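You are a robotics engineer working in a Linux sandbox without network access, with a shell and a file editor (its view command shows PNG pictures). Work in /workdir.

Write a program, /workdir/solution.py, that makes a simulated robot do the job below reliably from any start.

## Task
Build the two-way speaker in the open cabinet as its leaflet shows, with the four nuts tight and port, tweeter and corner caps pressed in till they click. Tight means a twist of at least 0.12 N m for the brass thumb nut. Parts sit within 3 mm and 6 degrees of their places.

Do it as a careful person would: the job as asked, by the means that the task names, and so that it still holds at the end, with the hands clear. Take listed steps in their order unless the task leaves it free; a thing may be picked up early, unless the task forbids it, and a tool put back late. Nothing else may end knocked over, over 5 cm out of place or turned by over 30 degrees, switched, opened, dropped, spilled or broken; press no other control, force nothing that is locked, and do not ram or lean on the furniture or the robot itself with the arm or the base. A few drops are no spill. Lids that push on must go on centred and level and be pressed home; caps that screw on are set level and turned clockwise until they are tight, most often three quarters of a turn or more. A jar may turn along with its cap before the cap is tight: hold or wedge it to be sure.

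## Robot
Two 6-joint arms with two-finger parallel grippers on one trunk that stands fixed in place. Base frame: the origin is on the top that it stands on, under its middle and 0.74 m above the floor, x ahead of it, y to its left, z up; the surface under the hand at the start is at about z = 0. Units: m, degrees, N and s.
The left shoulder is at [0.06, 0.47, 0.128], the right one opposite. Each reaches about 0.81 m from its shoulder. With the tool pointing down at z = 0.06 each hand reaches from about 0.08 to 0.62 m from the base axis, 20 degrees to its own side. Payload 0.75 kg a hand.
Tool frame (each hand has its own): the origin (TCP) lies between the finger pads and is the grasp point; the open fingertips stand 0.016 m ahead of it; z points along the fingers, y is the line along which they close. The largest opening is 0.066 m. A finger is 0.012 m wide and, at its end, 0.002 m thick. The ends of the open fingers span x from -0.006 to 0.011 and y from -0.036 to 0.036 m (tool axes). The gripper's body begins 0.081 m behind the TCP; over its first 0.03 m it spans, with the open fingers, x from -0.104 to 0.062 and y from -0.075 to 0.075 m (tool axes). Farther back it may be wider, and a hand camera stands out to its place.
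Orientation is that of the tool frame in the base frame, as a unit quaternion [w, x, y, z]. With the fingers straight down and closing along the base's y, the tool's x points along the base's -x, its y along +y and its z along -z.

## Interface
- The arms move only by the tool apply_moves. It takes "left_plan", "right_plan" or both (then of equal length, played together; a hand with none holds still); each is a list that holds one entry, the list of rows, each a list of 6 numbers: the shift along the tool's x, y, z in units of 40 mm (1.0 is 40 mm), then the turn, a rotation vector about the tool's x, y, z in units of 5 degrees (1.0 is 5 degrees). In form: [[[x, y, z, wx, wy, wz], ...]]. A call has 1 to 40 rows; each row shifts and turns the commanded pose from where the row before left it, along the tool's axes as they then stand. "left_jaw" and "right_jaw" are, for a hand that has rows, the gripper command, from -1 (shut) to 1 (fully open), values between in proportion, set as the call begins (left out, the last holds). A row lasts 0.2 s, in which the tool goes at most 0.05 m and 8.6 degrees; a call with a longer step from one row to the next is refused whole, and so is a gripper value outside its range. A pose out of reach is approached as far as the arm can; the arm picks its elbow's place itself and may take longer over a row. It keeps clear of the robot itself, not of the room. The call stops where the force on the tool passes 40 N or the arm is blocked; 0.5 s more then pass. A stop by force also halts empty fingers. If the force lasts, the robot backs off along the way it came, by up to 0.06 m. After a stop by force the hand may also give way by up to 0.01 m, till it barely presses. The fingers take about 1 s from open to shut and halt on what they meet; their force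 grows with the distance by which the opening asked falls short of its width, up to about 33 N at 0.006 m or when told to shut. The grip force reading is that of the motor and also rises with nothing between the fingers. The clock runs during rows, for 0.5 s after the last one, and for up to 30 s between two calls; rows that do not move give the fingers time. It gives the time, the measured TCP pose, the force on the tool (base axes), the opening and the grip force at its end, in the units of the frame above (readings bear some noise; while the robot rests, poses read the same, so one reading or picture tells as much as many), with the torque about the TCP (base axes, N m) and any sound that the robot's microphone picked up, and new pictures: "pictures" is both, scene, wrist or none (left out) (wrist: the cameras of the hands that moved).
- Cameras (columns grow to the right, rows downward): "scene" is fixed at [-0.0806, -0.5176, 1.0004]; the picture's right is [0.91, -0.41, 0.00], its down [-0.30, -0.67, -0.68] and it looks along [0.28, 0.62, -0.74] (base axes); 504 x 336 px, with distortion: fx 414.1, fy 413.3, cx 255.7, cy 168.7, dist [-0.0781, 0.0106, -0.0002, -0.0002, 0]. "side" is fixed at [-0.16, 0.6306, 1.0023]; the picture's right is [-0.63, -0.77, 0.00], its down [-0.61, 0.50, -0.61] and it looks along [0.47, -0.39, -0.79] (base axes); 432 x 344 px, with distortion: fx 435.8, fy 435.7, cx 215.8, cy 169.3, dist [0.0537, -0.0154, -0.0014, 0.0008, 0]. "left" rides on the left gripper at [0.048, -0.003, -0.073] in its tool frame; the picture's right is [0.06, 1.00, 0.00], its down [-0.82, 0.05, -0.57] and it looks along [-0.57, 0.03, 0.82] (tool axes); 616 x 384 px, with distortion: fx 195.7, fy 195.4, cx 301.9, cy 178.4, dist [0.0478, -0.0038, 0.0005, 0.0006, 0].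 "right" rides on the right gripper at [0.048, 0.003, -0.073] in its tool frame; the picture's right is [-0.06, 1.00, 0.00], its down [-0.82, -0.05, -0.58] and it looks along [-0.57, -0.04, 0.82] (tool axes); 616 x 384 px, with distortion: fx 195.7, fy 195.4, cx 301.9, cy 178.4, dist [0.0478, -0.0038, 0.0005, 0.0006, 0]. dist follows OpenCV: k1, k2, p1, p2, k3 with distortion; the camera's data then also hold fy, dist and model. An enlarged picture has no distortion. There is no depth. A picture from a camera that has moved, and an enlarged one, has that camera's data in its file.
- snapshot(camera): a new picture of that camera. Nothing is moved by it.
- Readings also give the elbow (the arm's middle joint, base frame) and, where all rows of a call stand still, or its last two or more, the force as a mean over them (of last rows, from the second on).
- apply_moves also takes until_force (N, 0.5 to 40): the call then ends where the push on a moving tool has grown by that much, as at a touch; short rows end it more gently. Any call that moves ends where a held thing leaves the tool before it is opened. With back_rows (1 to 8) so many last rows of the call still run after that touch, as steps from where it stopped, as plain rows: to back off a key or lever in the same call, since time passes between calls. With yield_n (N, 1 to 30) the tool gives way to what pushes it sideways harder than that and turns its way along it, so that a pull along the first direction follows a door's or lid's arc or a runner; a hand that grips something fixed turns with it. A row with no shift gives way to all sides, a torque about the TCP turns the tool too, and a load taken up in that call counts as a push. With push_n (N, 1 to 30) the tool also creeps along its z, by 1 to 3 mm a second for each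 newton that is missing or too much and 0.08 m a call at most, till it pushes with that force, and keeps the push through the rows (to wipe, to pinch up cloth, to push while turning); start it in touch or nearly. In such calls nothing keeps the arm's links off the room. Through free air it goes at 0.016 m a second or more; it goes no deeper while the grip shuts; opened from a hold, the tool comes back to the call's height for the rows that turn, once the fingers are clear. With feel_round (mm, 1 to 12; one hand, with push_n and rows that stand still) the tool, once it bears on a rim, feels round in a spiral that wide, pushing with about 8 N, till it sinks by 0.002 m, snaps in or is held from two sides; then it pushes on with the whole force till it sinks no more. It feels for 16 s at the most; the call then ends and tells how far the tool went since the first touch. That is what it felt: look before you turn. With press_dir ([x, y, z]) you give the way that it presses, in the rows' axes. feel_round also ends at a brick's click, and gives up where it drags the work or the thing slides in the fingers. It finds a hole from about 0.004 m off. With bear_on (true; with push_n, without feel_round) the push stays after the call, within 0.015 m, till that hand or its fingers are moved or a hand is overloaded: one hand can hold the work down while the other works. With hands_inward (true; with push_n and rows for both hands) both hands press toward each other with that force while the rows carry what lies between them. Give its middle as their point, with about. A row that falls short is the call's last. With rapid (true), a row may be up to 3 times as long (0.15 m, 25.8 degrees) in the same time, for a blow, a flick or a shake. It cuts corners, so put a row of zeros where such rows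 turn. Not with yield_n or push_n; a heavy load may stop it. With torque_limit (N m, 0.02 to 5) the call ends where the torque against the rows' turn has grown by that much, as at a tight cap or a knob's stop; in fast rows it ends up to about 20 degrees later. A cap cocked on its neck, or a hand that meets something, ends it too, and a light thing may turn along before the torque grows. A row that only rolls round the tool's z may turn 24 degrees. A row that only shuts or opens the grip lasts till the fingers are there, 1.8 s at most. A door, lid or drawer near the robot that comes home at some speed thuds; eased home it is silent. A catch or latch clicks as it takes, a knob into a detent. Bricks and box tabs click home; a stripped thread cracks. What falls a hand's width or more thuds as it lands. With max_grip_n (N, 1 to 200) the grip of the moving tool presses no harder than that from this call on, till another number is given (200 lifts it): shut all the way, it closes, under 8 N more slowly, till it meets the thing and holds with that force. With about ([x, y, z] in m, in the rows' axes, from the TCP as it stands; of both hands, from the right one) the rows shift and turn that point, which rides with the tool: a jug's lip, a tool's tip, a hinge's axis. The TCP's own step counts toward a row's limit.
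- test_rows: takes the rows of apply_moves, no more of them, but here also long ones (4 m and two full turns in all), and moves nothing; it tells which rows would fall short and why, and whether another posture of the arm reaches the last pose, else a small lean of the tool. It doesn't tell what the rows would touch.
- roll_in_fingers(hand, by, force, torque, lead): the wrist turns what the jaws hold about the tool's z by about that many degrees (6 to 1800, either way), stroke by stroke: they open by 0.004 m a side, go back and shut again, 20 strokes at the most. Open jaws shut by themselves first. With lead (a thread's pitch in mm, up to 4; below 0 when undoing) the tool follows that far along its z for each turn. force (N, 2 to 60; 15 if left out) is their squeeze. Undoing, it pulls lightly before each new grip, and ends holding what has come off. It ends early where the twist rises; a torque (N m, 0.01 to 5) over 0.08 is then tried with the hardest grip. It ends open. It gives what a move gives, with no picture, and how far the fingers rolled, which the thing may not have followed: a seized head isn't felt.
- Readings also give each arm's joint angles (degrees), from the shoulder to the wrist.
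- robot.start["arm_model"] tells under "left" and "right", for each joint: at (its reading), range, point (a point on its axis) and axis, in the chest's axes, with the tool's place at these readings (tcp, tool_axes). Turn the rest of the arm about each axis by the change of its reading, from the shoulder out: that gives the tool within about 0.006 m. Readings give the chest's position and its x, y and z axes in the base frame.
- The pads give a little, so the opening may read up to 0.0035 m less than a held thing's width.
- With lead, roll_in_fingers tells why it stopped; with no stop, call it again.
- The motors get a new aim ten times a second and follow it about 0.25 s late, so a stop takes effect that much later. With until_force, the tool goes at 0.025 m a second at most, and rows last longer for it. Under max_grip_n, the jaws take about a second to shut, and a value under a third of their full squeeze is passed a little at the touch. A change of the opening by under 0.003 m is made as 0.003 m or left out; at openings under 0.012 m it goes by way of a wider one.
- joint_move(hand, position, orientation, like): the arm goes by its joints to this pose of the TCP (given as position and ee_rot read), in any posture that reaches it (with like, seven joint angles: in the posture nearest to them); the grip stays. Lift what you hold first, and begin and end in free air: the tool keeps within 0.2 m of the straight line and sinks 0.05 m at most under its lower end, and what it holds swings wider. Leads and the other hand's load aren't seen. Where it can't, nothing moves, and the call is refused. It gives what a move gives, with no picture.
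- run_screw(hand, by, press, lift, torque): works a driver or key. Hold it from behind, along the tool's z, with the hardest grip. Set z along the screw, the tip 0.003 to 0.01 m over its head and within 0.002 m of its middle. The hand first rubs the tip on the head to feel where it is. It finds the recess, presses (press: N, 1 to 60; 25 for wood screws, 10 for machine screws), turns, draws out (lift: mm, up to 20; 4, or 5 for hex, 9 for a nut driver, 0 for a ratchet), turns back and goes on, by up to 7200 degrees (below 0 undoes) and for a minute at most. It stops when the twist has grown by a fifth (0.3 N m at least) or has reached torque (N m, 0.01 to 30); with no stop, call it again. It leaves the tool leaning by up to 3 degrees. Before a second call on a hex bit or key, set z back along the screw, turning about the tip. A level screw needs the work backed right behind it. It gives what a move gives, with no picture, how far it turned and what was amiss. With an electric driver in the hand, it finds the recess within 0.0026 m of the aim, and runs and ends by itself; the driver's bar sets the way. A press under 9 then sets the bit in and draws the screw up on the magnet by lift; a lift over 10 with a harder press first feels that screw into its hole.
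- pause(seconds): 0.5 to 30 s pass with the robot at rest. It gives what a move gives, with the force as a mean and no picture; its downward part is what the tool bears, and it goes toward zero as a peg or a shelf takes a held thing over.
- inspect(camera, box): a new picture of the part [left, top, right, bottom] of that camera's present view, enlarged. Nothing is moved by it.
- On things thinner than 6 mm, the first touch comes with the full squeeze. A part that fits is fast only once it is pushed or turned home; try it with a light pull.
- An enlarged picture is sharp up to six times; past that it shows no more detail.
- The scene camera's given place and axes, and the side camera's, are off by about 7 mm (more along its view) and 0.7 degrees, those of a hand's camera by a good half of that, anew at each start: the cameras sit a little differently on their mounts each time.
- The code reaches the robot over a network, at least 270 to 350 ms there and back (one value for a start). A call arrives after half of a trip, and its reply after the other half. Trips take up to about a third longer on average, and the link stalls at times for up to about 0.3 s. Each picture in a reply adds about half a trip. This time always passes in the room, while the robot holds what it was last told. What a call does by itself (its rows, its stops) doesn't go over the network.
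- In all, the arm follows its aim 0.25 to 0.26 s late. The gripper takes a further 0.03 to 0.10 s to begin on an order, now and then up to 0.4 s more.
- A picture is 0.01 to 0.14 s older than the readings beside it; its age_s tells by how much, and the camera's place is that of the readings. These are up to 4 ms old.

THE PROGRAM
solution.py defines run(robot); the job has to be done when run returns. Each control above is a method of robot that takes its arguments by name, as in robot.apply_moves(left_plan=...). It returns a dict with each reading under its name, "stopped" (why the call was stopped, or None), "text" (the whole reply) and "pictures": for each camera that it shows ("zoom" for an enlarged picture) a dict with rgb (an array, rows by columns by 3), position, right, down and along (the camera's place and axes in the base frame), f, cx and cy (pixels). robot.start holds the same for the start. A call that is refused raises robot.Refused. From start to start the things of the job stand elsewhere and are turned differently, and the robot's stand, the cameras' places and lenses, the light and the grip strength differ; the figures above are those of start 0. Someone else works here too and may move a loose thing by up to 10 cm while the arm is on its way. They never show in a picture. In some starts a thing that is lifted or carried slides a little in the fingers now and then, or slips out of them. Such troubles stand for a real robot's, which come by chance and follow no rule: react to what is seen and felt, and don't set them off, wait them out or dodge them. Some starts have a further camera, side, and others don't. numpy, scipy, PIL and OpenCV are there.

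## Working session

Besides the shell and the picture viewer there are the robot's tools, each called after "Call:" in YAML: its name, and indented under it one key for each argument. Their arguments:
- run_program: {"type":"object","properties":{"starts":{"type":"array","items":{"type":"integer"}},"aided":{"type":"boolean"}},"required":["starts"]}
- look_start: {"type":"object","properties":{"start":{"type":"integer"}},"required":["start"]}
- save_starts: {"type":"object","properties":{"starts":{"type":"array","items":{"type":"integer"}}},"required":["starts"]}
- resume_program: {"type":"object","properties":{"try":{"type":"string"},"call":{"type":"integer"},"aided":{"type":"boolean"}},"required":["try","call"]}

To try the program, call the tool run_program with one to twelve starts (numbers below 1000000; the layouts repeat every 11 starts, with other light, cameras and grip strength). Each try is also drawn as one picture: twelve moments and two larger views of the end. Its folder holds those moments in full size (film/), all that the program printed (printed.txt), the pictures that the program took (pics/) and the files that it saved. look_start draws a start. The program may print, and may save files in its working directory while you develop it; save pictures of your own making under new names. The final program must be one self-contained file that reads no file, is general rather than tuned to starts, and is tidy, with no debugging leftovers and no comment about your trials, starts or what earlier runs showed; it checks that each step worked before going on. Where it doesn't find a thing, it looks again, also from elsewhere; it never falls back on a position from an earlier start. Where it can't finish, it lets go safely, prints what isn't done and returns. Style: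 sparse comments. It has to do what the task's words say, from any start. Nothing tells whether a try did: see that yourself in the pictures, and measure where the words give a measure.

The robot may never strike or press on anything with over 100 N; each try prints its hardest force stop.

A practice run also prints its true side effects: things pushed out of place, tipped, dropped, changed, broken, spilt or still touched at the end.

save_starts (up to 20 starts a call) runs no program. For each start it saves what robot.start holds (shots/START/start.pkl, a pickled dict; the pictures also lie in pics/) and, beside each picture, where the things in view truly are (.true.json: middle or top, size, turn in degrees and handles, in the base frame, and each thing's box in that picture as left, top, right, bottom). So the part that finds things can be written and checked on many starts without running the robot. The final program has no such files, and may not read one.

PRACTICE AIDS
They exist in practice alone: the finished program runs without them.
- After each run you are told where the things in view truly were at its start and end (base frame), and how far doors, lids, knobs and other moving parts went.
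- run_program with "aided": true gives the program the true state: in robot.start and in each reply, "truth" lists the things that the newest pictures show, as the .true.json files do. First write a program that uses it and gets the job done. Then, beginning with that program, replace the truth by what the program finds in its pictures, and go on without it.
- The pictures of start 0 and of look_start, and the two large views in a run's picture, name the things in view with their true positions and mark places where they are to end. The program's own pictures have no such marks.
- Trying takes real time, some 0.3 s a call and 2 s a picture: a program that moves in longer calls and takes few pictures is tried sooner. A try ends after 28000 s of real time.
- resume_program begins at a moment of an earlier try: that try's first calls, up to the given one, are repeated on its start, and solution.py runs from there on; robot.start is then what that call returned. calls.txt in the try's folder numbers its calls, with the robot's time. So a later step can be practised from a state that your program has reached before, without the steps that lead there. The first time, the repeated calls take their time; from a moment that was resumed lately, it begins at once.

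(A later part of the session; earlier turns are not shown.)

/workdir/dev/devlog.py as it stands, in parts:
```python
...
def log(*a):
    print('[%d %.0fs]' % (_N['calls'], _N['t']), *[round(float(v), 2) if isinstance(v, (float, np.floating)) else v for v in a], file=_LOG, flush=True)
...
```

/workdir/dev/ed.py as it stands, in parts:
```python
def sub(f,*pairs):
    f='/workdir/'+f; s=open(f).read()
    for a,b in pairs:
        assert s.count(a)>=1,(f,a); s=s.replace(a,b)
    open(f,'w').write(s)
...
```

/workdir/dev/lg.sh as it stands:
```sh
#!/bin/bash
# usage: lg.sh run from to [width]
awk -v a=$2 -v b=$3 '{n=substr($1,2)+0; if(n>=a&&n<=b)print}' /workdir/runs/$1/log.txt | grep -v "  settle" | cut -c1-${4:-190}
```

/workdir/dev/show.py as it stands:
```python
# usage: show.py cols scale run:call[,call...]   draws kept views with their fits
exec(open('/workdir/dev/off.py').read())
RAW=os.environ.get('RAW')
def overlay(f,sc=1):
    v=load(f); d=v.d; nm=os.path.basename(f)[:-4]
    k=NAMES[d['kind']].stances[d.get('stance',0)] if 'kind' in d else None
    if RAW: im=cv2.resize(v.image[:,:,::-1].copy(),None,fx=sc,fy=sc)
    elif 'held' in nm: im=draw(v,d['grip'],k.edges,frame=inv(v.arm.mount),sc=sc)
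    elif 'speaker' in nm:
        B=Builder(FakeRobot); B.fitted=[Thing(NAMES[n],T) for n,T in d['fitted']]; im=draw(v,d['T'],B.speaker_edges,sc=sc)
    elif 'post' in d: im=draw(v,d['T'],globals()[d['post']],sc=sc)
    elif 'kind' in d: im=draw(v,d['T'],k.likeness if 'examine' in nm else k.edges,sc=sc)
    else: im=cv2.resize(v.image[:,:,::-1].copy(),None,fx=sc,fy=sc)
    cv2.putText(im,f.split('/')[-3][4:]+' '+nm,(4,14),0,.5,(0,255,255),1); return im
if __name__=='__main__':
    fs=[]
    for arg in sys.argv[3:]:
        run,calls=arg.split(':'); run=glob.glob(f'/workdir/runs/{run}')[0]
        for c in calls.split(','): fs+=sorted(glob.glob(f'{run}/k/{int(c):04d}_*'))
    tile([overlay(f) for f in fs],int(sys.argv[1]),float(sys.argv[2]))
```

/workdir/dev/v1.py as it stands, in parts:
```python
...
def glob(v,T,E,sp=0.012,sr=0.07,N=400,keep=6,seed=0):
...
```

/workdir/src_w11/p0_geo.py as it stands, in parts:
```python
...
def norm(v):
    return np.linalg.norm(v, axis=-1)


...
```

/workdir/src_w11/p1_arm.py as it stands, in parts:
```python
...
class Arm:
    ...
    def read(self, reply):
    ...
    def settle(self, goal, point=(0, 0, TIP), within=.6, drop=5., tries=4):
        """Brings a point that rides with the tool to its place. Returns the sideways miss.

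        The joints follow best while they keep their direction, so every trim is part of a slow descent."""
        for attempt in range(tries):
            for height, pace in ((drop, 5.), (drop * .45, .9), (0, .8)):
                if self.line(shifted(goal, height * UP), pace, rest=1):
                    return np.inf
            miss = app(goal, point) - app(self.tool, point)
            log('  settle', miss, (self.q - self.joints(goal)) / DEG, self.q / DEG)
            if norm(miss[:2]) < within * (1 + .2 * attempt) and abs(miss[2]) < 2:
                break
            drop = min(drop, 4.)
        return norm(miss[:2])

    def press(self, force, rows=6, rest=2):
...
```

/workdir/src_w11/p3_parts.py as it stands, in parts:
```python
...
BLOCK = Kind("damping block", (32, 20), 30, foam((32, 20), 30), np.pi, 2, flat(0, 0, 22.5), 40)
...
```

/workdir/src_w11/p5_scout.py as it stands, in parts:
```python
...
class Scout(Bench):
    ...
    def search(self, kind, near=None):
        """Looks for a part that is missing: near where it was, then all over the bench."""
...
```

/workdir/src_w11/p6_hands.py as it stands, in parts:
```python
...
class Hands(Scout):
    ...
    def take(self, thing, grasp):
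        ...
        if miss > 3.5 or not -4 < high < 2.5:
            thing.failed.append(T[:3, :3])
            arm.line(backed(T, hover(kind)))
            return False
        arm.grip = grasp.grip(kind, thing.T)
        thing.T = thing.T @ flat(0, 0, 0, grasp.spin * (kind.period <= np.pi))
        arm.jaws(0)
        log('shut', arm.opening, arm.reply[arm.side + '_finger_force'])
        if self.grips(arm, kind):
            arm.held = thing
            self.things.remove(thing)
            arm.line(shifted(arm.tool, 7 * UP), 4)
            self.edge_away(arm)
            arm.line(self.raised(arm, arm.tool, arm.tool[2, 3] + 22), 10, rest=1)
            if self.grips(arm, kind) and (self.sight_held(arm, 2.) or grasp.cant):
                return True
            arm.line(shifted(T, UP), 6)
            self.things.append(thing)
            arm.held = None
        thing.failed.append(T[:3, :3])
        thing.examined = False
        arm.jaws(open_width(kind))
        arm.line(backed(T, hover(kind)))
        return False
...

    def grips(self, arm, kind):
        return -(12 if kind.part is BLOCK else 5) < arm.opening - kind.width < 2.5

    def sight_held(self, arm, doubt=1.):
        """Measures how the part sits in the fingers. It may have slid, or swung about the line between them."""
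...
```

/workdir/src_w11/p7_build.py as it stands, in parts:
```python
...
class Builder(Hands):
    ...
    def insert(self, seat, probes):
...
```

```bash
cd /workdir && grep -n "^\[1168" runs/050_start113/log.txt; cat src/p0_geo.py src/p2_view.py; cat dev/final.py
```

```text
600:[1168 2099s]   ~ apply_moves {'stopped': 'stopped in row 4 (left hand): the force on the tool passed its limit at 40 N (the readings are from after the stop); the commanded pose is now the measured one', 'heard': 'snap'}
"""Builds the two-way speaker. Lengths are in mm, angles in radians, poses are 4x4 matrices."""
from itertools import cycle, product

import cv2
import numpy as np
from scipy.optimize import least_squares
from scipy.spatial.transform import Rotation

DEG = np.pi / 180
UP = np.array([0., 0., 1.])


class Trouble(Exception):
    """The job can't go on."""


class Setback(Trouble):
    """A step did not work, and can be tried again."""


# ---------------------------------------------------------------- geometry

def rot(vector):
    return cv2.Rodrigues(np.array(vector, float))[0]


def rotvec(R):
    sine = np.array([R[2, 1] - R[1, 2], R[0, 2] - R[2, 0], R[1, 0] - R[0, 1]]) / 2
    if np.trace(R) < 0:
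        return Rotation.from_matrix(R).as_rotvec()
    return unit(sine) * np.arctan2(norm(sine), (np.trace(R) - 1) / 2)


def turn(axis, angle):
    i, j = (axis + 1) % 3, (axis + 2) % 3
    R = np.eye(3)
    R[i, i] = R[j, j] = np.cos(angle)
    R[j, i] = np.sin(angle)
    R[i, j] = -R[j, i]
    return R


def pose(p=(0, 0, 0), R=None):
    T = np.eye(4)
    T[:3, 3] = p
    if R is not None:
        T[:3, :3] = R
    return T


def flat(x, y, z=0., yaw=0.):
    return pose((x, y, z), turn(2, yaw))


def inv(T):
    return pose(-T[:3, :3].T @ T[:3, 3], T[:3, :3].T)


def app(T, points):
    return np.asarray(points, float) @ T[:3, :3].T + T[:3, 3]


def shifted(T, by):
    return pose(T[:3, 3] + by, T[:3, :3])


def nudged(T, step):
    """T moved by a shift and a turn along its own axes."""
    return T @ pose(step[:3], rot(step[3:]))


def gap(A, B):
    """The step that nudges A into B."""
    D = inv(A) @ B
    return np.r_[D[:3, 3], rotvec(D[:3, :3])]


def norm(v):
    return np.linalg.norm(v, axis=-1)


def unit(v):
    return v / (norm(v)[..., None] + 1e-12)


def yaw_of(T):
    return np.arctan2(T[1, 0] - T[0, 1], T[0, 0] + T[1, 1])


def tilt_of(T):
    return np.arccos(np.clip(T[2, 2], -1, 1))


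def levelled(T):
    return flat(T[0, 3], T[1, 3], 0, yaw_of(T))


def downward(yaw, pitch=0.):
    """Fingers down; the camera sits on the side opposite to yaw, and pitch swings the tips toward it."""
    return turn(2, yaw) @ np.diag([-1., 1., -1.]) @ turn(1, pitch)


# ---------------------------------------------------------------- pictures and edge fitting

class View:
    """A picture and where it was taken from."""

    def __init__(self, picture, arm=None):
        self.image = picture["rgb"]
        self.size = np.array(self.image.shape[1::-1])
        self.f = np.array([picture["f"], picture.get("fy", picture["f"])])
        self.centre = np.array([picture["cx"], picture["cy"]], float)
        self.k = np.array(picture.get("dist", np.zeros(5)), float)
        self.stated = camera_pose(picture)
        self.arm, self.blurs, self.screens = arm, {}, []
        if arm:
            self.opening = arm.opening

    @property
    def q(self):
        return self.arm.angles(self.stated @ inv(self.arm.stated_mount))

    @property
    def tool(self):
        return self.arm.place(self.q)

    @property
    def eye(self):
        return self.tool @ self.arm.mount if self.arm else self.stated

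    def blurred(self, sigma):
        sigma = 2 ** max(round(np.log2(sigma / .8)), 0) * .8
        if sigma not in self.blurs:
            self.blurs[sigma] = cv2.GaussianBlur(self.image.astype(np.float32), (0, 0), sigma)
        return self.blurs[sigma]

    def sample(self, pixels, sigma):
        grid = pixels.astype(np.float32).reshape(-1, pixels.shape[-2], 2)
        colours = cv2.remap(self.blurred(sigma), grid, None, cv2.INTER_LINEAR, borderMode=cv2.BORDER_REPLICATE)
        return colours.reshape(pixels.shape[:-1] + (3,))

    def project(self, X):
        z = np.maximum(X[..., 2], 1.)
        x, y = X[..., 0] / z, X[..., 1] / z
        if self.k.any():
            k, r = self.k, np.minimum(x * x + y * y, 6)
            gain = 1 + k[0] * r + k[1] * r * r
            x, y = (x * gain + 2 * k[2] * x * y + k[3] * (r + 2 * x * x),
                    y * gain + k[2] * (r + 2 * y * y) + 2 * k[3] * x * y)
        return np.stack([x, y], -1) * self.f + self.centre

    def hide(self, points):
        """Notes that something with these corners stands in the way."""
        self.screens.append(app(inv(self.eye), points))

    def shows(self, X, past_fingers=True):
        """Which points, given in the camera's frame, are in the picture and behind neither fingers nor screens."""
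        pixels = self.project(X)
        seen = (X[..., 2] > 20) & (pixels > 2).all(-1) & (pixels < self.size - 3).all(-1)
        outlines = list(self.screens)
        if self.arm and past_fingers:
            outlines += [app(inv(self.arm.mount), finger_outline(self.opening, side)) for side in (-1, 1)]
        slope = X[..., :2] / np.maximum(X[..., 2:], 1.)
        for corners in outlines:
            hull = cv2.convexHull((corners[:, :2] / corners[:, 2:]).astype(np.float32))[:, 0]
            sides = unit(np.roll(hull, -1, 0) - hull)
            normals = np.c_[sides[:, 1], -sides[:, 0]]
            seen &= (slope @ normals.T - (hull * normals).sum(1)).max(-1) > (.012 if self.arm else .002)
        return seen


def finger_outline(opening, side):
    points = np.array([[8.2, 0, 16], [8.2, 1.6, 16], [-1.8, 0, 16], [-30, 6, -58], [15.6, 18, -21],
                       [15.6, 250, -21], [-30, 250, -58], [15, 6, -58]])
    return (points + [0, opening / 2, 0]) * [1, side, 1]


def image_frame(view, T, edges):
    """Pixels of edge points, the normals that point to their inner side, and the tangents."""
    X = app(T, edges[:, :3])
    pixels = view.project(X)
    tangents = unit(view.project(X + .1 * edges[:, 3:6] @ T[:3, :3].T) - pixels)
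    normals = np.c_[-tangents[:, 1], tangents[:, 0]]
    inward = view.project(X + .1 * edges[:, 6:9] @ T[:3, :3].T) - pixels
    return pixels, normals * np.where((normals * inward).sum(1) < 0, -1, 1)[:, None], tangents


def contrast(change, edges):
    """Colour change across edges: along each edge's own colour direction, or in any direction if it has none."""
    wanted = edges[:, None, 9:12]
    return np.where(wanted.any(-1), (change * wanted).sum(-1), norm(change) / 1.7)


def visible_edges(view, T, model):
    edges = model(inv(T)[:3, 3])
    return edges[view.shows(app(T, edges[:, :3]), getattr(model, "past_fingers", True))]


def find_edges(view, T, edges, reach):
    """The best edge within reach pixels of each point, and whether there is one."""
    pixels, normals, tangents = image_frame(view, T, edges)
    step = max(1., reach / 8)
    count = int(np.ceil(reach / step)) + 2
    offsets = np.arange(-count, count + 1) * step
    scan = pixels[:, None] + offsets[:, None] * normals[:, None]
    profile = sum(view.sample(scan + k * step * tangents[:, None], .8 * step) for k in (-1.5, 0, 1.5)) / 3
    strength = contrast(profile[:, 2:] - profile[:, :-2], edges)
    middle = strength[:, 1:-1]
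    peaks = (middle >= strength[:, 2:]) & (middle >= strength[:, :-2]) & (middle > 2.5)
    score = np.sqrt(np.clip(middle, 0, 40)) * peaks * np.exp(-.8 * (offsets[2:-2] / reach) ** 2)
    rows, best = np.arange(len(edges)), score.argmax(1) + 1
    a, b, c = strength[rows, best - 1], strength[rows, best], strength[rows, best + 1]
    found = offsets[best + 1] + step * np.clip(.5 * (a - c) / np.minimum(a - 2 * b + c, -1e-6), -1, 1)
    return pixels + found[:, None] * normals, normals, score.max(1) > 0


class Fit:
    """A pose, the share of the model's edges that were found there (rough: or close by), and how firmly they fix it."""

    def __init__(self, T, share=0., count=0, information=None, rough=0.):
        self.T, self.share, self.count, self.information, self.rough = T, share, count, information, rough


def merit(found):
    return found.count * (2.5 - 1.5 / found.share) if found.count else -999


def fit(views, model, guess, spread, reach=3., frames=None, start=None):
    """Lays a model's edges onto the pictures. spread is how far the pose may stray from the guess, per axis."""
    frames = frames or [inv(view.eye) for view in views]
    T, prior = guess if start is None else start, np.diag(1 / np.asarray(spread, float) ** 2)
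    for width in (reach, reach / 2, reach / 4, 0, 0):
        matches, total = [], 0
        for view, frame in zip(views, frames):
            edges = visible_edges(view, frame @ T, model)
            if len(edges) < 4:
                continue
            scale = view.f[0] / np.median(app(frame @ T, edges[:, :3])[:, 2])
            span = max(width * scale, .45 * scale, 2.)
            found, normals, good = find_edges(view, frame @ T, edges, span)
            matches.append((view, frame, edges[good, :3], found[good], normals[good], span, max(.7, .25 * scale)))
            total += len(edges)
        if sum(len(match[2]) for match in matches) < 8:
            return Fit(T)
        for _ in range(3):
            information, pull, inliers, near = np.zeros((6, 6)), np.zeros(6), 0, 0
            for view, frame, points, found, normals, span, slack in matches:
                C = frame @ T
                X = app(C, points)
                pixels = view.project(X)
                miss = ((found - pixels) * normals).sum(1)
                slope = np.stack([((view.project(X + .1 * C[:3, k]) - pixels) * normals).sum(1) * 10
                                  for k in range(3)], 1)
                J = np.c_[slope, np.cross(points, slope)]
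                weight = 1 / (1 + (miss / max(slack * .6, span / 5)) ** 2) / slack ** 2
                information += J.T @ (J * weight[:, None])
                pull += J.T @ (miss * weight)
                inliers += int((abs(miss) < slack).sum())
                near += int((abs(miss) < 2.2 * slack).sum())
            T = nudged(T, np.linalg.solve(information + prior, pull - prior @ gap(guess, T)))
    return Fit(T, inliers / total, inliers, information, near / total)


def hunt(view, model, guess, spread, frame=None, keep=3, draws=700):
    """A random search for poses whose edges show in the picture. Returns the few best ones."""
    frame = inv(view.eye) if frame is None else frame
    edges = visible_edges(view, frame @ guess, model)
    if len(edges) < 8:
        return [guess]
    edges = edges[::len(edges) // 110 + 1]
    scale = view.f[0] / np.median(app(frame @ guess, edges[:, :3])[:, 2])
    stray = max(max(spread[:2]), spread[5] * norm(edges[:, :2]).mean() * (spread[5] > 0))
    random, steps, C = np.random.default_rng(0), np.zeros((1, 6)), frame @ guess
    for shrink in (1, .4, .2, .1):
        blur = float(np.clip(stray * shrink * scale / 5, 1, 2.5 * scale + 1))
        noise = random.normal(size=(draws * (2 if shrink == 1 else 1), 6)) * spread * shrink
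        steps = np.r_[steps, steps[random.integers(len(steps), size=len(noise))] + noise]
        turns = (C[:3, :3] @ Rotation.from_rotvec(steps[:, 3:]).as_matrix()).astype(np.float32)
        X = (turns @ edges[:, :3].T).transpose(2, 0, 1) + app(C, steps[:, :3])
        pixels = view.project(X)
        tangents = unit(view.project(X + .1 * (turns @ edges[:, 3:6].T).transpose(2, 0, 1)) - pixels)
        inward = view.project(X + .1 * (turns @ edges[:, 6:9].T).transpose(2, 0, 1)) - pixels
        across = unit(inward - tangents * (inward * tangents).sum(-1, keepdims=True)) * 1.2 * blur
        change = view.sample(pixels + across, blur) - view.sample(pixels - across, blur)
        score = np.tanh(contrast(change, edges) / 14).mean(0) - .01 * ((steps / spread) ** 2).sum(1) / 2
        steps = steps[np.argsort(-score)[:20]]
    poses = []
    for T in (nudged(guess, step) for step in steps):
        if all(norm(app(T, edges[:, :3]) - app(other, edges[:, :3])).max() > 1.5 for other in poses):
            poses.append(T)
    return poses[:keep]


def locate(views, model, guess, spread, reach=2., frames=None):
    spread = np.asarray(spread, float)
    starts = [guess] + hunt(views[0], model, guess, spread, frames and frames[0])
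    return max((fit(views, model, guess, spread, reach, frames, T) for T in starts), key=lambda found: found.share)

import glob, re, ast
s = ''.join(open(f).read() for f in sorted(glob.glob('/workdir/src/p*.py')))
s = ''.join(l for l in s.splitlines(True) if not re.match(r"\s*(log|keep)\('", l))
s = re.sub(r'\n+(# -{20,} .*)\n+', r'\n\n\n\1\n\n', s)
tree = ast.parse(s)
assert not [n.lineno for n in ast.walk(tree) if isinstance(n, ast.Call) and isinstance(n.func, ast.Name) and n.func.id in ('log', 'keep', 'open')]
open('/workdir/solution.py', 'w').write(s)
print(len(s.splitlines()), 'lines; longest', max(map(len, s.splitlines())))
```

```bash
cd /workdir && bash dev/lg.sh 050_start109 135 150 200; RAW=1 python3 dev/show.py 3 1 050_start109:148,150,152,174,176,191
```

```text
[135 329s] sight damping block 0.93 54 [-0.41  0.41 -0.24]
[145 346s] take damping block left spin 180.0 pitch 12.0 skew 0.0 cant 24.0 room 0.71 miss 0.71 high 1.45
[146 348s] shut 45.4 28.5
[150 357s] examine damping block [(0, 22, 0.76), (2, -32, 0.42), (1, -34, 0.41)] [455.85 132.92]
```

View /tmp/m.png

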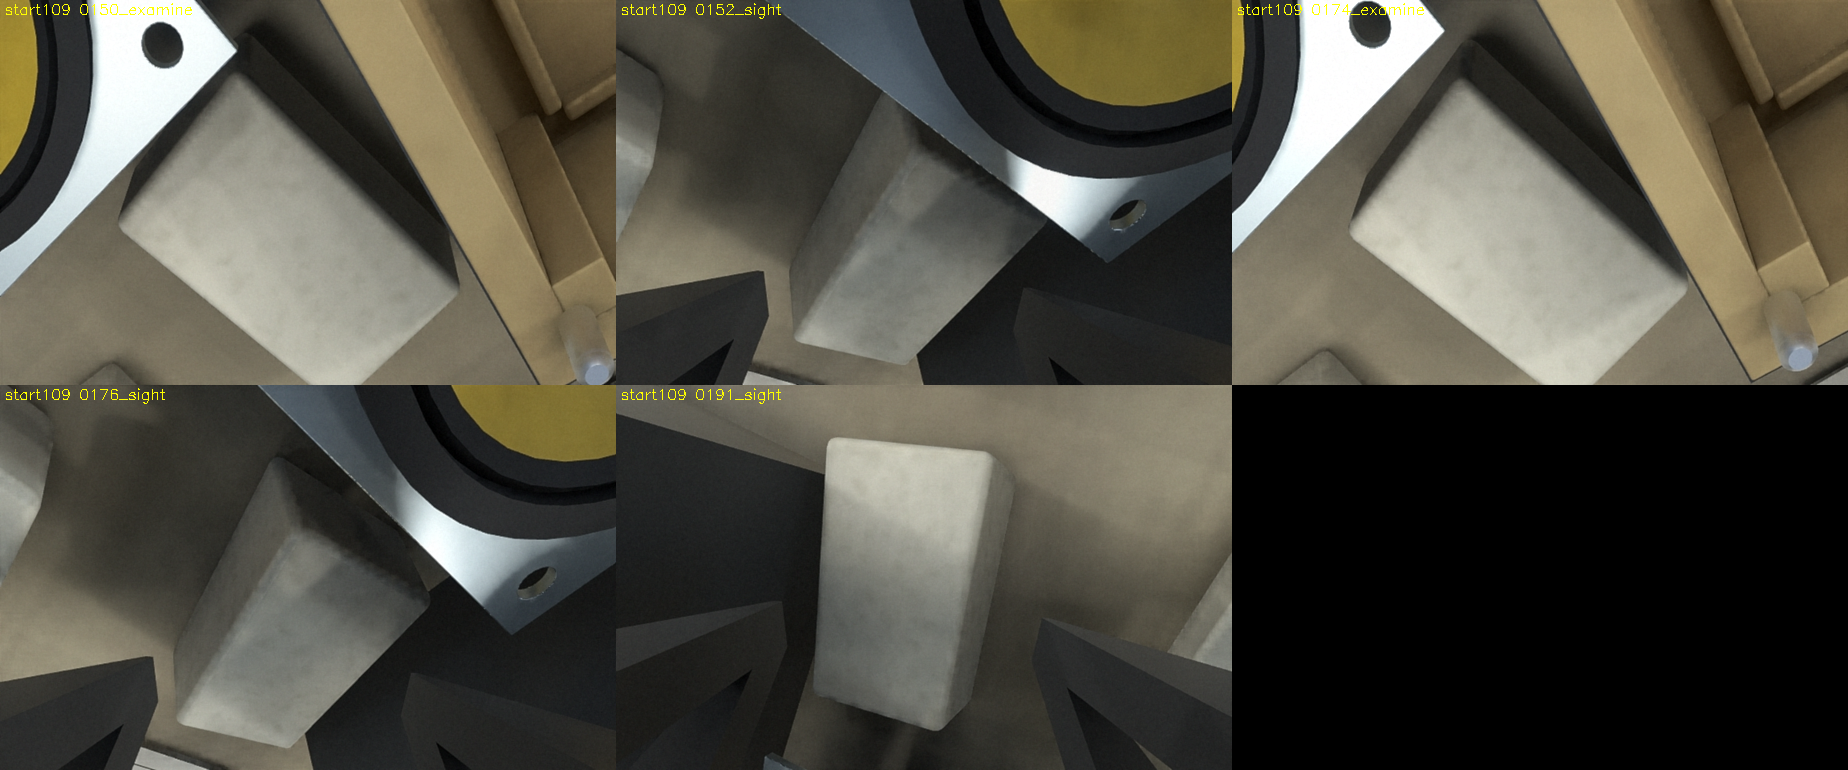

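```bash
cd /workdir && python3 - <<'E'
import re,glob,numpy as np
Z=[]
for f in sorted(glob.glob('runs/036*/log.txt')+glob.glob('runs/041*/log.txt')+glob.glob('runs/050*/log.txt')):
    L=open(f).read().splitlines()
    for i,l in enumerate(L):
        m=re.search(r'settle \[([^\]]*)\]',l)
        if m:
            v=[float(x) for x in m.group(1).split()]; Z.append(v[2])
            if v[2]<-2.8: print(f,l[:60],'|',next(x for x in L[i:] if 'settle' not in x)[:130])
print(len(Z),np.percentile(Z,[0,.1,1,10,50,90,99,99.9,100]))
E
grep -h "take .* cant [^0]" runs/0[2-5]*/log.txt -A2 | grep -v settle | cut -c1-150 | head -70
```

```text
runs/036_start82/log.txt [106 245s]   settle [-1.09  2.13 -4.35] [-0.07 -0.03 -0.74   | [109 250s] take damping block left spin 0.0 pitch -12.0 skew 0.0 cant 0.0 room 17.42 miss 1.05 high -2.92
runs/036_start84/log.txt [156 346s]   settle [ -1.67  -1.74 -16.9 ] [ 0.03 -0.89 -1.1 | [159 354s] take damping block right spin 0.0 pitch -40.0 skew 12.0 cant 0.0 room 8.31 miss 1.02 high -1.73
runs/036_start84/log.txt [280 578s]   settle [ -2.66   2.72 -18.13] [-0.02 -0.63 -2.2 | [283 591s] take tweeter left spin 60.0 pitch 0.0 skew 0.0 cant 0.0 room 28.6 miss 2.68 high -12.22
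runs/036_start84/log.txt [911 1733s]   settle [-2.71  0.52 -3.09] [-0.17 -0.21 -0.1   | [914 1738s] take thumb nut right spin 45.0 pitch -12.0 skew 0.0 cant 0.0 room 33.48 miss 1.02 high -0.47
runs/036_start84/log.txt [1001 1923s]   settle [-3.3  -4.12 -5.04] [ 0.13 -0.03 -0.73 | [1004 1928s] take thumb nut right spin 45.0 pitch -12.0 skew 0.0 cant 0.0 room 37.7 miss 0.71 high -1.53
runs/036_start85/log.txt [317 605s]   settle [-0.43  2.51 -3.47] [-0.12 -0.4  -0.26   | [317 605s] take tweeter left spin 180.0 pitch 0.0 skew 0.0 cant 0.0 room 19.63 miss 2.55 high 3.47
runs/036_start86/log.txt [217 426s]   settle [-0.03  0.54 -3.37] [ 0.08 -0.45  0.06 - | [218 429s] lower -0.4 [1.51 0.24 3.42] [2.5, -2.0, 3.0] 38.8
runs/036_start86/log.txt [315 587s]   settle [-0.54 -0.23 -3.82] [-0.03 -0.14 -0.4  - | [318 591s] take tweeter right spin 45.0 pitch -46.0 skew 0.0 cant 0.0 room 10.3 miss 1.11 high 0.87
runs/036_start86/log.txt [353 659s]   settle [-0.31  1.89 -3.71] [ 0.04 -0.06 -0.64   | [357 666s] lower 8.3 [0.49 1.36 0.48] [2.2, -1.1, 2.9] 48.6
runs/036_start86/log.txt [593 1058s]   settle [-1.16  1.56 -4.71] [ 0.03  0.2  -1.29  | [599 1068s] take washer left spin 285.0 pitch 0.0 skew 0.0 cant 0.0 room 56.2 miss 0.51 high -1.08
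runs/036_start88/log.txt [809 1509s]   settle [-2.4   0.87 -2.99] [ 0.09 -0.09 -0.53  | [810 1512s] lower 1.4 [ 0.46  0.04 -0.04] [-0.1, -0.7, 3.9] 16.7
runs/036_start89/log.txt [305 585s]   settle [-2.53 -0.14 -4.05] [-0.03  0.05 -0.72 - | [308 590s] take port right spin 45.0 pitch -33.0 skew 0.0 cant 0.0 room 17.5 miss 0.51 high 0.01
runs/036_start89/log.txt [732 1372s]   settle [ 0.33  0.97 -3.16] [-0.04 -0.29 -0.28  | [736 1384s] stroke [ 0.07 -2.78  4.33]
runs/036_start89/log.txt [776 1473s]   settle [-0.51 -0.63 -4.55] [ 0.03 -0.27 -0.35  | [782 1482s] take thumb nut right spin 45.0 pitch 0.0 skew 0.0 cant 0.0 room 15.03 miss 1.3 high 2.78
runs/036_start90/log.txt [906 1723s]   settle [-0.23 -1.36 -3.25] [ 0.01 -0.01 -0.62  | [912 1732s] take thumb nut right spin 45.0 pitch 0.0 skew 0.0 cant 0.0 room 40.81 miss 1.47 high 0.29
runs/036_start90/log.txt [944 1789s]   settle [-0.8   2.67 -2.88] [ 0.18 -0.19 -0.29  | [948 1796s] lower 4.6 [-0.27  0.08 -0.26] [-1.2, -0.9, 8.9] 19.5
runs/036_start91/log.txt [864 1622s]   settle [-0.85 -1.65 -3.51] [ 0.01  0.01 -0.71  | [870 1631s] take thumb nut right spin 45.0 pitch 0.0 skew 0.0 cant 0.0 room 55.98 miss 0.09 high 0.61
runs/036_start91/log.txt [1242 2310s]   settle [-0.83  0.42 -2.9 ] [-0.02 -0.56  0.56 | [1249 2322s] lower 1.4 [0.27 0.24 6.16] [11.9, -9.9, 4.8] 16.8
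runs/036_start91/log.txt [1245 2315s]   settle [-1.38  0.64 -3.17] [-0.03  0.3  -1.14 | [1249 2322s] lower 1.4 [0.27 0.24 6.16] [11.9, -9.9, 4.8] 16.8
runs/036_start91/log.txt [1294 2399s]   settle [-1.24 -0.45 -3.68] [-0.04 -0.23 -0.24 | [1301 2413s] lower 1.4 [ 0.76  0.34 -0.68] [6.1, -3.5, 11.8] 16.8
runs/036_start91/log.txt [1300 2409s]   settle [-1.99  2.06 -7.8 ] [ 0.13 -0.33 -0.74 | [1301 2413s] lower 1.4 [ 0.76  0.34 -0.68] [6.1, -3.5, 11.8] 16.8
runs/036_start93/log.txt [99 228s]   settle [-0.21  0.43 -4.24] [-0.01 -0.55  0.29  0 | [105 238s] take damping block left spin 0.0 pitch -12.0 skew 0.0 cant 0.0 room 16.77 miss 0.71 high -0.45
runs/036_start93/log.txt [1121 2152s]   settle [-1.63  1.5  -4.96] [ 0.07 -0.36 -0.31 | [1125 2160s] lower 1.4 [ 0.16  0.13 -0.3 ] [4.6, -3.0, 7.3] 16.8
runs/036_start93/log.txt [1124 2157s]   settle [-1.1   0.21 -3.16] [ 0.01 -0.14 -0.36 | [1125 2160s] lower 1.4 [ 0.16  0.13 -0.3 ] [4.6, -3.0, 7.3] 16.8
runs/041_start100/log.txt [912 1692s]   settle [-0.72  1.51 -3.86] [-0.06 -0.09 -0.62  | [915 1697s] take thumb nut left spin 15.0 pitch 0.0 skew 0.0 cant 0.0 room 9.49 miss 0.91 high 0.41
runs/041_start100/log.txt [989 1848s]   settle [-2.4  -1.05 -3.46] [-0.1  -0.03 -0.6   | [992 1853s] take thumb nut right spin 15.0 pitch 0.0 skew 0.0 cant 0.0 room 15.22 miss 1.31 high 2.64
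runs/041_start101/log.txt [117 262s]   settle [ 1.09  1.72 -2.98] [ 0.19 -0.1  -0.37   | [123 271s] take damping block left spin 0.0 pitch -12.0 skew 0.0 cant 0.0 room 13.02 miss 1.1 high -0.2
runs/041_start101/log.txt [1226 2220s]   settle [-0.82 -0.01 -2.98] [ 0.02 -0.01 -0.55 | [1231 2228s] press [ 60.31 100.74  91.07] [3.0, -2.0, 13.1] 0.0
runs/041_start102/log.txt [394 735s]   settle [-1.74  1.66 -2.91] [-0.01 -0.03 -0.54   | [395 738s] lower 12.8 [ 0.55  0.67 -1.07] [0.6, -1.9, 0.3] 19.5
runs/041_start104/log.txt [795 1514s]   settle [-0.85 -1.08 -6.14] [-0.09 -0.44 -0.42  | [795 1514s] take thumb nut right spin 45.0 pitch 0.0 skew 0.0 cant 0.0 room 12.59 miss 1.37 high 6.14
runs/041_start104/log.txt [911 1737s]   settle [ 0.42 -0.55 -2.95] [-0.05 -0.21 -0.22  | [914 1741s] take thumb nut right spin 45.0 pitch 0.0 skew 0.0 cant 0.0 room 59.93 miss 0.58 high 0.37
runs/041_start105/log.txt [118 256s]   settle [-1.71  3.89 -2.91] [-0.11 -0.25 -0.39 - | [121 261s] take damping block left spin 0.0 pitch 0.0 skew 0.0 cant 0.0 room 49.41 miss 1.38 high 0.56
runs/041_start105/log.txt [366 716s]   settle [ 0.37 -0.28 -5.08] [ 0.08 -0.36 -0.24 - | [372 727s] take port right spin 30.0 pitch -12.0 skew 0.0 cant 0.0 room 8.65 miss 1.14 high 2.74
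runs/041_start105/log.txt [1173 2160s]   settle [-0.2  -1.46 -4.25] [-0.22 -0.16 -0.52 | [1178 2168s] press [ 58.76 101.72  91.21] [-4.6, 6.5, 10.1] 0.0
runs/041_start94/log.txt [239 470s]   settle [-1.67  0.05 -2.93] [-0.1  -0.29 -0.16 - | [243 477s] lower 24.5 [ 0.02 -1.03  0.58] [-0.7, -1.3, 3.0] 10.8
runs/041_start94/log.txt [326 615s]   settle [-4.79  1.04 -7.91] [-0.22 -0.37 -0.38 - | [329 623s] take tweeter right spin 30.0 pitch -33.0 skew 0.0 cant 0.0 room 8.35 miss 1.19 high 2.08
runs/041_start94/log.txt [634 1141s]   settle [-0.92 -0.55 -4.25] [ 0.06 -0.66  0.39  | [637 1146s] take washer right spin 30.0 pitch 0.0 skew 0.0 cant 0.0 room 56.2 miss 1.04 high 0.09
runs/041_start95/log.txt [153 328s]   settle [ 0.11 -0.2  -3.13] [ 0.02 -0.31  0.05   | [156 333s] take damping block right spin 0.0 pitch -46.0 skew 24.0 cant 0.0 room 9.89 miss 0.21 high 4.48
runs/041_start95/log.txt [156 333s]   settle [-0.09  0.19 -4.48] [-0.03 -0.35 -0.24   | [156 333s] take damping block right spin 0.0 pitch -46.0 skew 24.0 cant 0.0 room 9.89 miss 0.21 high 4.48
runs/041_start95/log.txt [798 1517s]   settle [-1.49 -1.06 -3.57] [ 0.02  0.26 -1.15  | [804 1528s] take thumb nut right spin 45.0 pitch -12.0 skew 0.0 cant 0.0 room 30.11 miss 1.19 high -0.0
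runs/041_start96/log.txt [86 215s]   settle [-0.34  2.61 -4.82] [ 0.03  0.06 -1.03 -0 | [89 220s] take crossover left spin 0.0 pitch 0.0 skew 0.0 cant 0.0 room 31.82 miss 0.56 high -0.45
runs/041_start96/log.txt [152 324s]   settle [-1.38 -0.7  -2.87] [-0.08 -0.21 -0.07 - | [158 334s] take damping block left spin 180.0 pitch -24.0 skew 0.0 cant 0.0 room 20.37 miss 0.84 high 2.63
runs/041_start96/log.txt [155 330s]   settle [ 0.31  1.44 -4.8 ] [ 0.05 -0.06 -0.81   | [158 334s] take damping block left spin 180.0 pitch -24.0 skew 0.0 cant 0.0 room 20.37 miss 0.84 high 2.63
runs/041_start96/log.txt [280 559s]   settle [-1.82 -0.59 -3.59] [ 0.04  0.02 -0.7  - | [283 564s] take tweeter right spin 45.0 pitch -12.0 skew 0.0 cant 0.0 room 63.55 miss 0.57 high -1.25
runs/041_start96/log.txt [360 714s]   settle [ -1.67   3.34 -11.49] [-0.05  0.23 -2.6 | [366 727s] take port left spin 345.0 pitch 0.0 skew 0.0 cant 0.0 room 47.94 miss 1.3 high 0.5
runs/041_start96/log.txt [552 1034s]   settle [-0.81  0.88 -3.45] [ 0.01 -0.19 -0.32  | [558 1044s] take washer left spin 285.0 pitch 0.0 skew 0.0 cant 0.0 room 56.2 miss 2.14 high -0.99
runs/041_start96/log.txt [555 1039s]   settle [-0.79  4.39 -3.19] [-0.06  0.1  -0.82  | [558 1044s] take washer left spin 285.0 pitch 0.0 skew 0.0 cant 0.0 room 56.2 miss 2.14 high -0.99
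runs/041_start96/log.txt [590 1098s]   settle [-0.18  1.9  -2.88] [-0.07 -0.26 -0.19  | [590 1098s] take thumb nut left spin 60.0 pitch 0.0 skew 0.0 cant 0.0 room 2.76 miss 1.91 high 2.88
runs/041_start96/log.txt [673 1255s]   settle [-1.4   0.1  -4.04] [-0.13 -0.   -0.78  | [676 1259s] take thumb nut left spin 315.0 pitch 0.0 skew 0.0 cant 0.0 room 7.03 miss 1.19 high 0.8
runs/041_start96/log.txt [848 1597s]   settle [-0.55 -0.16 -3.29] [-0.04  0.39 -1.44  | [854 1606s] take thumb nut right spin 30.0 pitch -24.0 skew 0.0 cant 0.0 room 44.99 miss 1.23 high 0.15
runs/041_start96/log.txt [851 1602s]   settle [-1.65 -0.96 -4.57] [-0.01  0.19 -1.14  | [854 1606s] take thumb nut right spin 30.0 pitch -24.0 skew 0.0 cant 0.0 room 44.99 miss 1.23 high 0.15
runs/041_start97/log.txt [370 717s]   settle [ 0.48  0.65 -2.93] [ 0.1  -0.19 -0.25 - | [375 725s] press [31.7  62.82 50.18] [6.3, -2.7, 16.9] 34.3
runs/041_start97/log.txt [488 911s]   settle [ 0.55  1.52 -4.63] [ 0.03  0.12 -1.09   | [494 920s] take washer left spin 345.0 pitch 24.0 skew 0.0 cant 0.0 room 12.35 miss 1.75 high -0.19
runs/041_start97/log.txt [1110 2065s]   settle [-1.8  -0.57 -4.07] [-0.1  -0.45 -0.05 | [1110 2065s] take corner cap left spin 195.0 pitch -12.0 skew 0.0 cant 0.0 room 6.73 miss 1.89 high 4.07
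runs/041_start97/log.txt [1165 2163s]   settle [ 0.03 -0.08 -3.03] [ 0.03 -0.02 -0.54 | [1170 2172s] press [59.85 99.71 91.44] [0.6, 0.4, 7.4] 0.0
runs/041_start98/log.txt [227 452s]   settle [-1.4   1.64 -4.19] [ 0.07  0.14 -1.03 - | [227 452s] take damping block left spin 0.0 pitch -12.0 skew -12.0 cant 0.0 room 6.72 miss 2.16 high 4.19
runs/041_start99/log.txt [224 455s]   settle [-0.87 -2.75 -3.09] [ 0.03 -0.02 -0.6    | [227 460s] take tweeter right spin 45.0 pitch 0.0 skew 0.0 cant 0.0 room 33.38 miss 0.93 high -0.03
runs/050_start107/log.txt [89 215s]   settle [ 0.57  0.8  -3.35] [ 0.03 -0.12 -0.42  0 | [89 215s] take crossover left spin 0.0 pitch 0.0 skew 0.0 cant 0.0 room 30.79 miss 0.99 high 3.35
runs/050_start107/log.txt [929 1714s]   settle [-0.07  0.12 -3.21] [-0.   -0.08 -0.48  | [934 1722s] press [ -58.93 -101.4    91.29] [1.9, -1.1, 13.2] 0.0
runs/050_start108/log.txt [288 550s]   settle [-0.58 -0.75 -5.51] [-0.01 -0.5   0.21   | [291 555s] take tweeter right spin 30.0 pitch -46.0 skew 0.0 cant 0.0 room 16.0 miss 1.0 high -7.81
runs/050_start108/log.txt [994 1782s]   settle [ 0.65  3.19 -3.31] [ 0.06 -0.08 -0.57  | [997 1786s] take thumb nut left spin 285.0 pitch 0.0 skew 0.0 cant 0.0 room 49.13 miss 0.76 high -0.52
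runs/050_start109/log.txt [156 376s]   settle [-1.4   1.9  -9.37] [ 0.17 -0.92 -0.11 - | [161 388s]   ~ apply_moves {'stopped': 'stopped in row 10 (left hand): the force on the tool passed its limit at 40 N (the reading
runs/050_start109/log.txt [159 384s]   settle [-1.83  0.39 -9.1 ] [ 0.05 -0.8  -0.22 - | [161 388s]   ~ apply_moves {'stopped': 'stopped in row 10 (left hand): the force on the tool passed its limit at 40 N (the reading
runs/050_start109/log.txt [180 440s]   settle [-1.42  1.54 -8.87] [ 0.11 -1.09  0.29 - | [185 451s]   ~ apply_moves {'stopped': 'stopped in row 3 (left hand): the force on the tool passed its limit at 45 N (the readings
runs/050_start109/log.txt [183 448s]   settle [-3.24 -0.63 -8.55] [-0.16 -0.72 -0.28 - | [185 451s]   ~ apply_moves {'stopped': 'stopped in row 3 (left hand): the force on the tool passed its limit at 45 N (the readings
runs/050_start109/log.txt [195 478s]   settle [-1.97  0.56 -3.28] [-0.11 -0.32 -0.12 - | [198 482s] take damping block left spin 180.0 pitch 12.0 skew 0.0 cant 24.0 room 3.86 miss 0.31 high 0.73
runs/050_start109/log.txt [751 1431s]   settle [ 0.08  0.88 -2.86] [ 0.01 -0.29 -0.16  | [754 1436s] take thumb nut left spin 300.0 pitch 24.0 skew 0.0 cant 0.0 room 14.87 miss 1.02 high -0.41
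runs/050_start110/log.txt [474 826s]   settle [-0.57  1.95 -4.44] [-0.02  0.13 -1.1    | [480 836s] take washer left spin 45.0 pitch 0.0 skew 0.0 cant 0.0 room 50.99 miss 0.58 high -0.91
runs/050_start111/log.txt [320 590s]   settle [-0.58  1.31 -4.87] [-0.07 -0.72  0.59 - | [323 595s] take port right spin 45.0 pitch -33.0 skew 0.0 cant 0.0 room 16.5 miss 1.23 high 2.37
runs/050_start111/log.txt [393 725s]   settle [ 1.37 -1.14 -3.54] [ 0.12 -0.81  0.89 - | [396 730s] take woofer left spin 270.0 pitch 0.0 skew 0.0 cant 0.0 room 91.51 miss 0.92 high 0.84
runs/050_start111/log.txt [893 1597s]   settle [ 1.63 -0.53 -3.82] [ 0.09 -0.56  0.34  | [896 1602s] take thumb nut right spin 45.0 pitch 0.0 skew 0.0 cant 0.0 room 14.21 miss 0.85 high 1.23
runs/050_start112/log.txt [991 1800s]   settle [-2.06 -1.02 -2.99] [-0.04 -0.22 -0.18  | [994 1804s] take thumb nut right spin 45.0 pitch 0.0 skew 0.0 cant 0.0 room 40.46 miss 0.58 high 0.81
runs/050_start112/log.txt [1224 2208s]   settle [-0.51 -0.82 -3.2 ] [ 0.01 -0.4  -0.   | [1227 2212s] take corner cap left spin 15.0 pitch 0.0 skew 0.0 cant 0.0 room 16.89 miss 0.63 high -0.78
runs/050_start113/log.txt [152 315s]   settle [-1.05  1.13 -3.22] [-0.05 -0.17 -0.26   | [155 319s] take damping block left spin 180.0 pitch -12.0 skew 0.0 cant 0.0 room 12.97 miss 0.65 high -0.69
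runs/050_start113/log.txt [600 1086s]   settle [-0.71 -0.42 -3.62] [-0.01 -0.46  0.03  | [607 1097s] lower 9.6 [-0.16  1.    0.09] [0.0, 0.5, 1.9] 14.6
runs/050_start113/log.txt [1125 2033s]   settle [ 0.27 -0.25 -3.96] [-0.18 -0.33 -0.15 | [1132 2047s] lower 1.4 [0.58 0.97 4.57] [-0.3, 0.2, 6.2] 16.8
runs/050_start113/log.txt [1152 2074s]   settle [-0.62 -0.09 -2.86] [ 0.07 -0.28 -0.02 | [1160 2086s] press [61.63 99.93 92.01] [7.1, -6.7, 3.2] 0.0
runs/050_start114/log.txt [1141 2011s]   settle [-1.24 -0.58 -3.  ] [-0.03 -0.17 -0.33 | [1146 2019s] press [-59.84 101.01  91.29] [3.0, -0.1, 13.6] 0.0
runs/050_start116/log.txt [268 495s]   settle [-0.82 -0.32 -2.81] [-0.01 -0.2  -0.03 - | [271 500s] take tweeter right spin 30.0 pitch -33.0 skew 0.0 cant 0.0 room 8.1 miss 0.76 high -0.38
runs/050_start116/log.txt [327 600s]   settle [-2.59 -0.62 -3.89] [-0.04  0.32 -1.29 - | [330 605s] take port right spin 45.0 pitch -12.0 skew 0.0 cant 0.0 room 26.59 miss 0.9 high 0.95
runs/050_start116/log.txt [1113 1932s]   settle [-0.27  0.28 -4.44] [-0.1  -0.42 -0.11 | [1120 1943s] lower 1.4 [ 0.04  0.65 -0.89] [4.2, -3.2, 6.1] 17.1
3555 [-18.13     -9.22042  -3.82     -1.566    -0.1       1.16      3.05
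   6.42446  12.22   ]
[166 350s] take damping block left spin 0.0 pitch -12.0 skew 0.0 cant -24.0 room 7.92 miss 0.6 high -1.4
[167 351s] shut 38.7 32.9
[170 354s] held damping block 0.55 12 [ 9.2  -4.27  5.84] [ 2.07 -7.53  0.3 ]
--
[247 553s] take damping block left spin 0.0 pitch 0.0 skew 0.0 cant -12.0 room 1.76 miss 1.7 high 1.13
[248 555s] shut 41.6 25.5
[251 558s] held damping block 0.7 33 [ 0.46 -0.09  1.07] [-1.03  0.26  0.48]
--
[226 472s] take damping block left spin 180.0 pitch -12.0 skew 0.0 cant -12.0 room 2.7 miss 0.55 high 1.21
[227 474s] shut 41.4 33.2
[230 477s] held damping block 1.0 45 [-0.27 -4.16  1.74] [-10.72   1.41  -1.65]
--
[109 249s] take damping block left spin 0.0 pitch -12.0 skew 12.0 cant -24.0 room 4.14 miss 0.77 high -0.39
[110 250s] shut 45.7 29.3
[114 257s] examine damping block [(2, 6, 0.64), (0, -17, 0.46), (1, -36, 0.4)] [458.4  133.62]
--
[124 291s] take damping block left spin 0.0 pitch -12.0 skew 0.0 cant -24.0 room 4.25 miss 0.28 high 0.22
[125 292s] shut 45.4 28.9
[129 299s] examine damping block [(0, 0, 0.6), (2, -26, 0.45), (1, -37, 0.4)] [458.54 133.94]
--
[145 346s] take damping block left spin 180.0 pitch 12.0 skew 0.0 cant 24.0 room 0.71 miss 0.71 high 1.45
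[146 348s] shut 45.4 28.5
[150 357s] examine damping block [(0, 22, 0.76), (2, -32, 0.42), (1, -34, 0.41)] [455.85 132.92]
--
[161 388s] take damping block left spin 0.0 pitch -24.0 skew 24.0 cant -12.0 room -1.24 miss inf high 9.53
[165 402s] sight damping block 0.88 51 [ 3.63  1.61 -0.34]
[169 410s] take damping block left spin 180.0 pitch 12.0 skew 0.0 cant 24.0 room 1.06 miss 0.92 high 1.18
[170 411s] shut 44.3 27.9
[174 421s] examine damping block [(0, 14, 0.7), (2, -33, 0.42), (1, -35, 0.4)] [460.81 133.95]
--
[185 451s] take damping block left spin 0.0 pitch -24.0 skew 24.0 cant -12.0 room 2.76 miss inf high 9.48
[189 464s] sight damping block 1.0 58 [ 5.91  2.64 -0.06]
[191 470s] sight damping block 0.97 56 [-0.4   0.48  0.06]
--
[198 482s] take damping block left spin 180.0 pitch 12.0 skew 0.0 cant 24.0 room 3.86 miss 0.31 high 0.73
[199 483s]   ~ apply_moves {'stopped': 'stopped in row 1 (left hand): the force on the tool passed its limit at 40 N (the readings are from after the 
[199 483s] shut 41.4 28.6
```

```bash
cd /workdir && python3 - <<'E'
import sys; sys.path.insert(0,'dev')
from ed import sub
sub('src/p1_arm.py',
('''Returns the sideways miss.

''','''Returns the sideways miss, infinite if it is held up.

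'''),
("""            if norm(miss[:2]) < within * (1 + .2 * attempt) and abs(miss[2]) < 2:
                break
""","""            if norm(miss[:2]) < within * (1 + .2 * attempt) and abs(miss[2]) < 2:
                break
            if attempt and miss[2] < -6:
                return np.inf
"""))
sub('src/p6_hands.py',
("""        if self.grips(arm, kind):
            arm.held = thing
""","""        if self.grips(arm, kind, grasp.cant):
            arm.held = thing
"""),
("""            if self.grips(arm, kind) and (self.sight_held(arm, 2.) or grasp.cant):
""","""            if self.grips(arm, kind, grasp.cant) and (self.sight_held(arm, 2 + 6 * abs(grasp.cant)) or grasp.cant):
"""),
("""    def grips(self, arm, kind):
        return -(12 if kind.part is BLOCK else 5) < arm.opening - kind.width < 2.5
""","""    def grips(self, arm, kind, cant=0.):
        return -(12 if kind.part is BLOCK else 5) < arm.opening - kind.width < 2.5 + 14 * abs(cant)
"""))
E
ls runs/050_start109/st | head -4; bash dev/lg.sh 050_start109 86 112 170 | grep -v settle; echo "050_start109/st/*_crossover.pkl 2" > dev/resume.txt; ./build.sh part
```

```text
0059_survey.pkl
0087_crossover.pkl
0245_block.pkl
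0306_block.pkl
[86 192s] speaker 0.93 0.98 79 [-0.29 -0.06 -0.  ] [ 0.   -0.   -0.23]
[87 192s] seat both 0.83 [0.51 0.08 0.  ] 0.84 [ 0.48  0.07 -0.01]
[87 192s] seat crossover 0.83 91 [0.51 0.08 0.  ] [-0.    0.01  0.41]
[87 192s] === state crossover wall 206
[89 199s] sight damping block 0.26 15 [ 0.   -5.05 -0.02]
[91 203s] identify damping block [(1.99, array([450., 135.]))]
[93 207s] examine damping block [(0, 0, 0.6), (1, -41, 0.38), (2, -54, 0.3)] [450.62 135.27]
[96 218s] examine damping block [(0, 15, 0.71), (2, -38, 0.35), (1, -43, 0.27)] [450.13 135.24]
[99 233s] sight damping block 0.69 40 [0.15 0.25 0.42]
[109 249s] take damping block left spin 0.0 pitch -12.0 skew 12.0 cant -24.0 room 4.14 miss 0.77 high -0.39
[110 250s] shut 45.7 29.3
```

Call:
resume_program:
  try: "050_start109"
  call: 101

```text
start 109: the program ran to its end; ended at 369 s after 68 calls; force stops 1, the hardest at 40 N; side effects: none; picture: runs/051_start109/film.png
truly, at the start (base frame, m): open speaker cabinet middle [0.378, 0.242, 0.049], turned -93.0 degrees; crossover board middle [0.101, 0.162, 0.013], turned -27.0 degrees; wooden brace middle [0.494, 0.545, 0.015], turned 156.0 degrees; damping block middle [0.479, 0.124, 0.015], turned -98.0 degrees; damping block middle [0.49, 0.05, 0.015], turned -90.0 degrees; speaker baffle middle [0.369, 0.422, 0.026], turned -91.0 degrees; square woofer middle [0.374, 0.097, 0.028], turned -83.0 degrees; orange washer middle [0.287, 0.037, 0.003], turned 67.0 degrees; orange washer middle [0.372, -0.127, 0.003], turned 143.0 degrees; orange washer middle [0.265, -0.105, 0.003], turned 96.0 degrees; orange washer middle [0.396, 0.015, 0.003], turned -135.0 degrees; port tube middle [0.479, -0.017, 0.024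], turned 53.0 degrees; dome tweeter middle [0.155, -0.14, 0.014], turned -126.0 degrees; brass thumb nut middle [0.179, 0.357, 0.006], turned 52.0 degrees; grey corner cap middle [0.208, 0.273, 0.007], turned 106.0 degrees; brass thumb nut middle [0.272, 0.138, 0.006], turned 95.0 degrees
truly, at the end (base frame, m): open speaker cabinet middle [0.378, 0.242, 0.049], turned -93.0 degrees; crossover board middle [0.33, 0.244, 0.026], turned -93.0 degrees; wooden brace middle [0.494, 0.545, 0.015], turned 156.0 degrees; damping block middle [0.438, 0.264, 0.024], turned -93.0 degrees; damping block middle [0.49, 0.05, 0.015], turned -90.0 degrees; speaker baffle middle [0.369, 0.422, 0.026], turned -91.0 degrees; square woofer middle [0.373, 0.098, 0.028], turned -84.0 degrees; orange washer middle [0.287, 0.037, 0.003], turned 67.0 degrees; orange washer middle [0.372, -0.127, 0.003], turned 143.0 degrees; orange washer middle [0.265, -0.105, 0.003], turned 96.0 degrees; orange washer middle [0.396, 0.015, 0.003], turned -135.0 degrees; port tube middle [0.479, -0.017, 0.024], turned 53.0 degrees; dome tweeter middle [0.155, -0.14, 0.014], turned -126.0 degrees; brass thumb nut middle [0.179, 0.357, 0.006], turned 52.0 degrees; grey corner cap middle [0.208, 0.273, 0.007], turned 106.0 degrees; brass thumb nut middle [0.272, 0.138, 0.006], turned 95.0 degrees
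DONE
```

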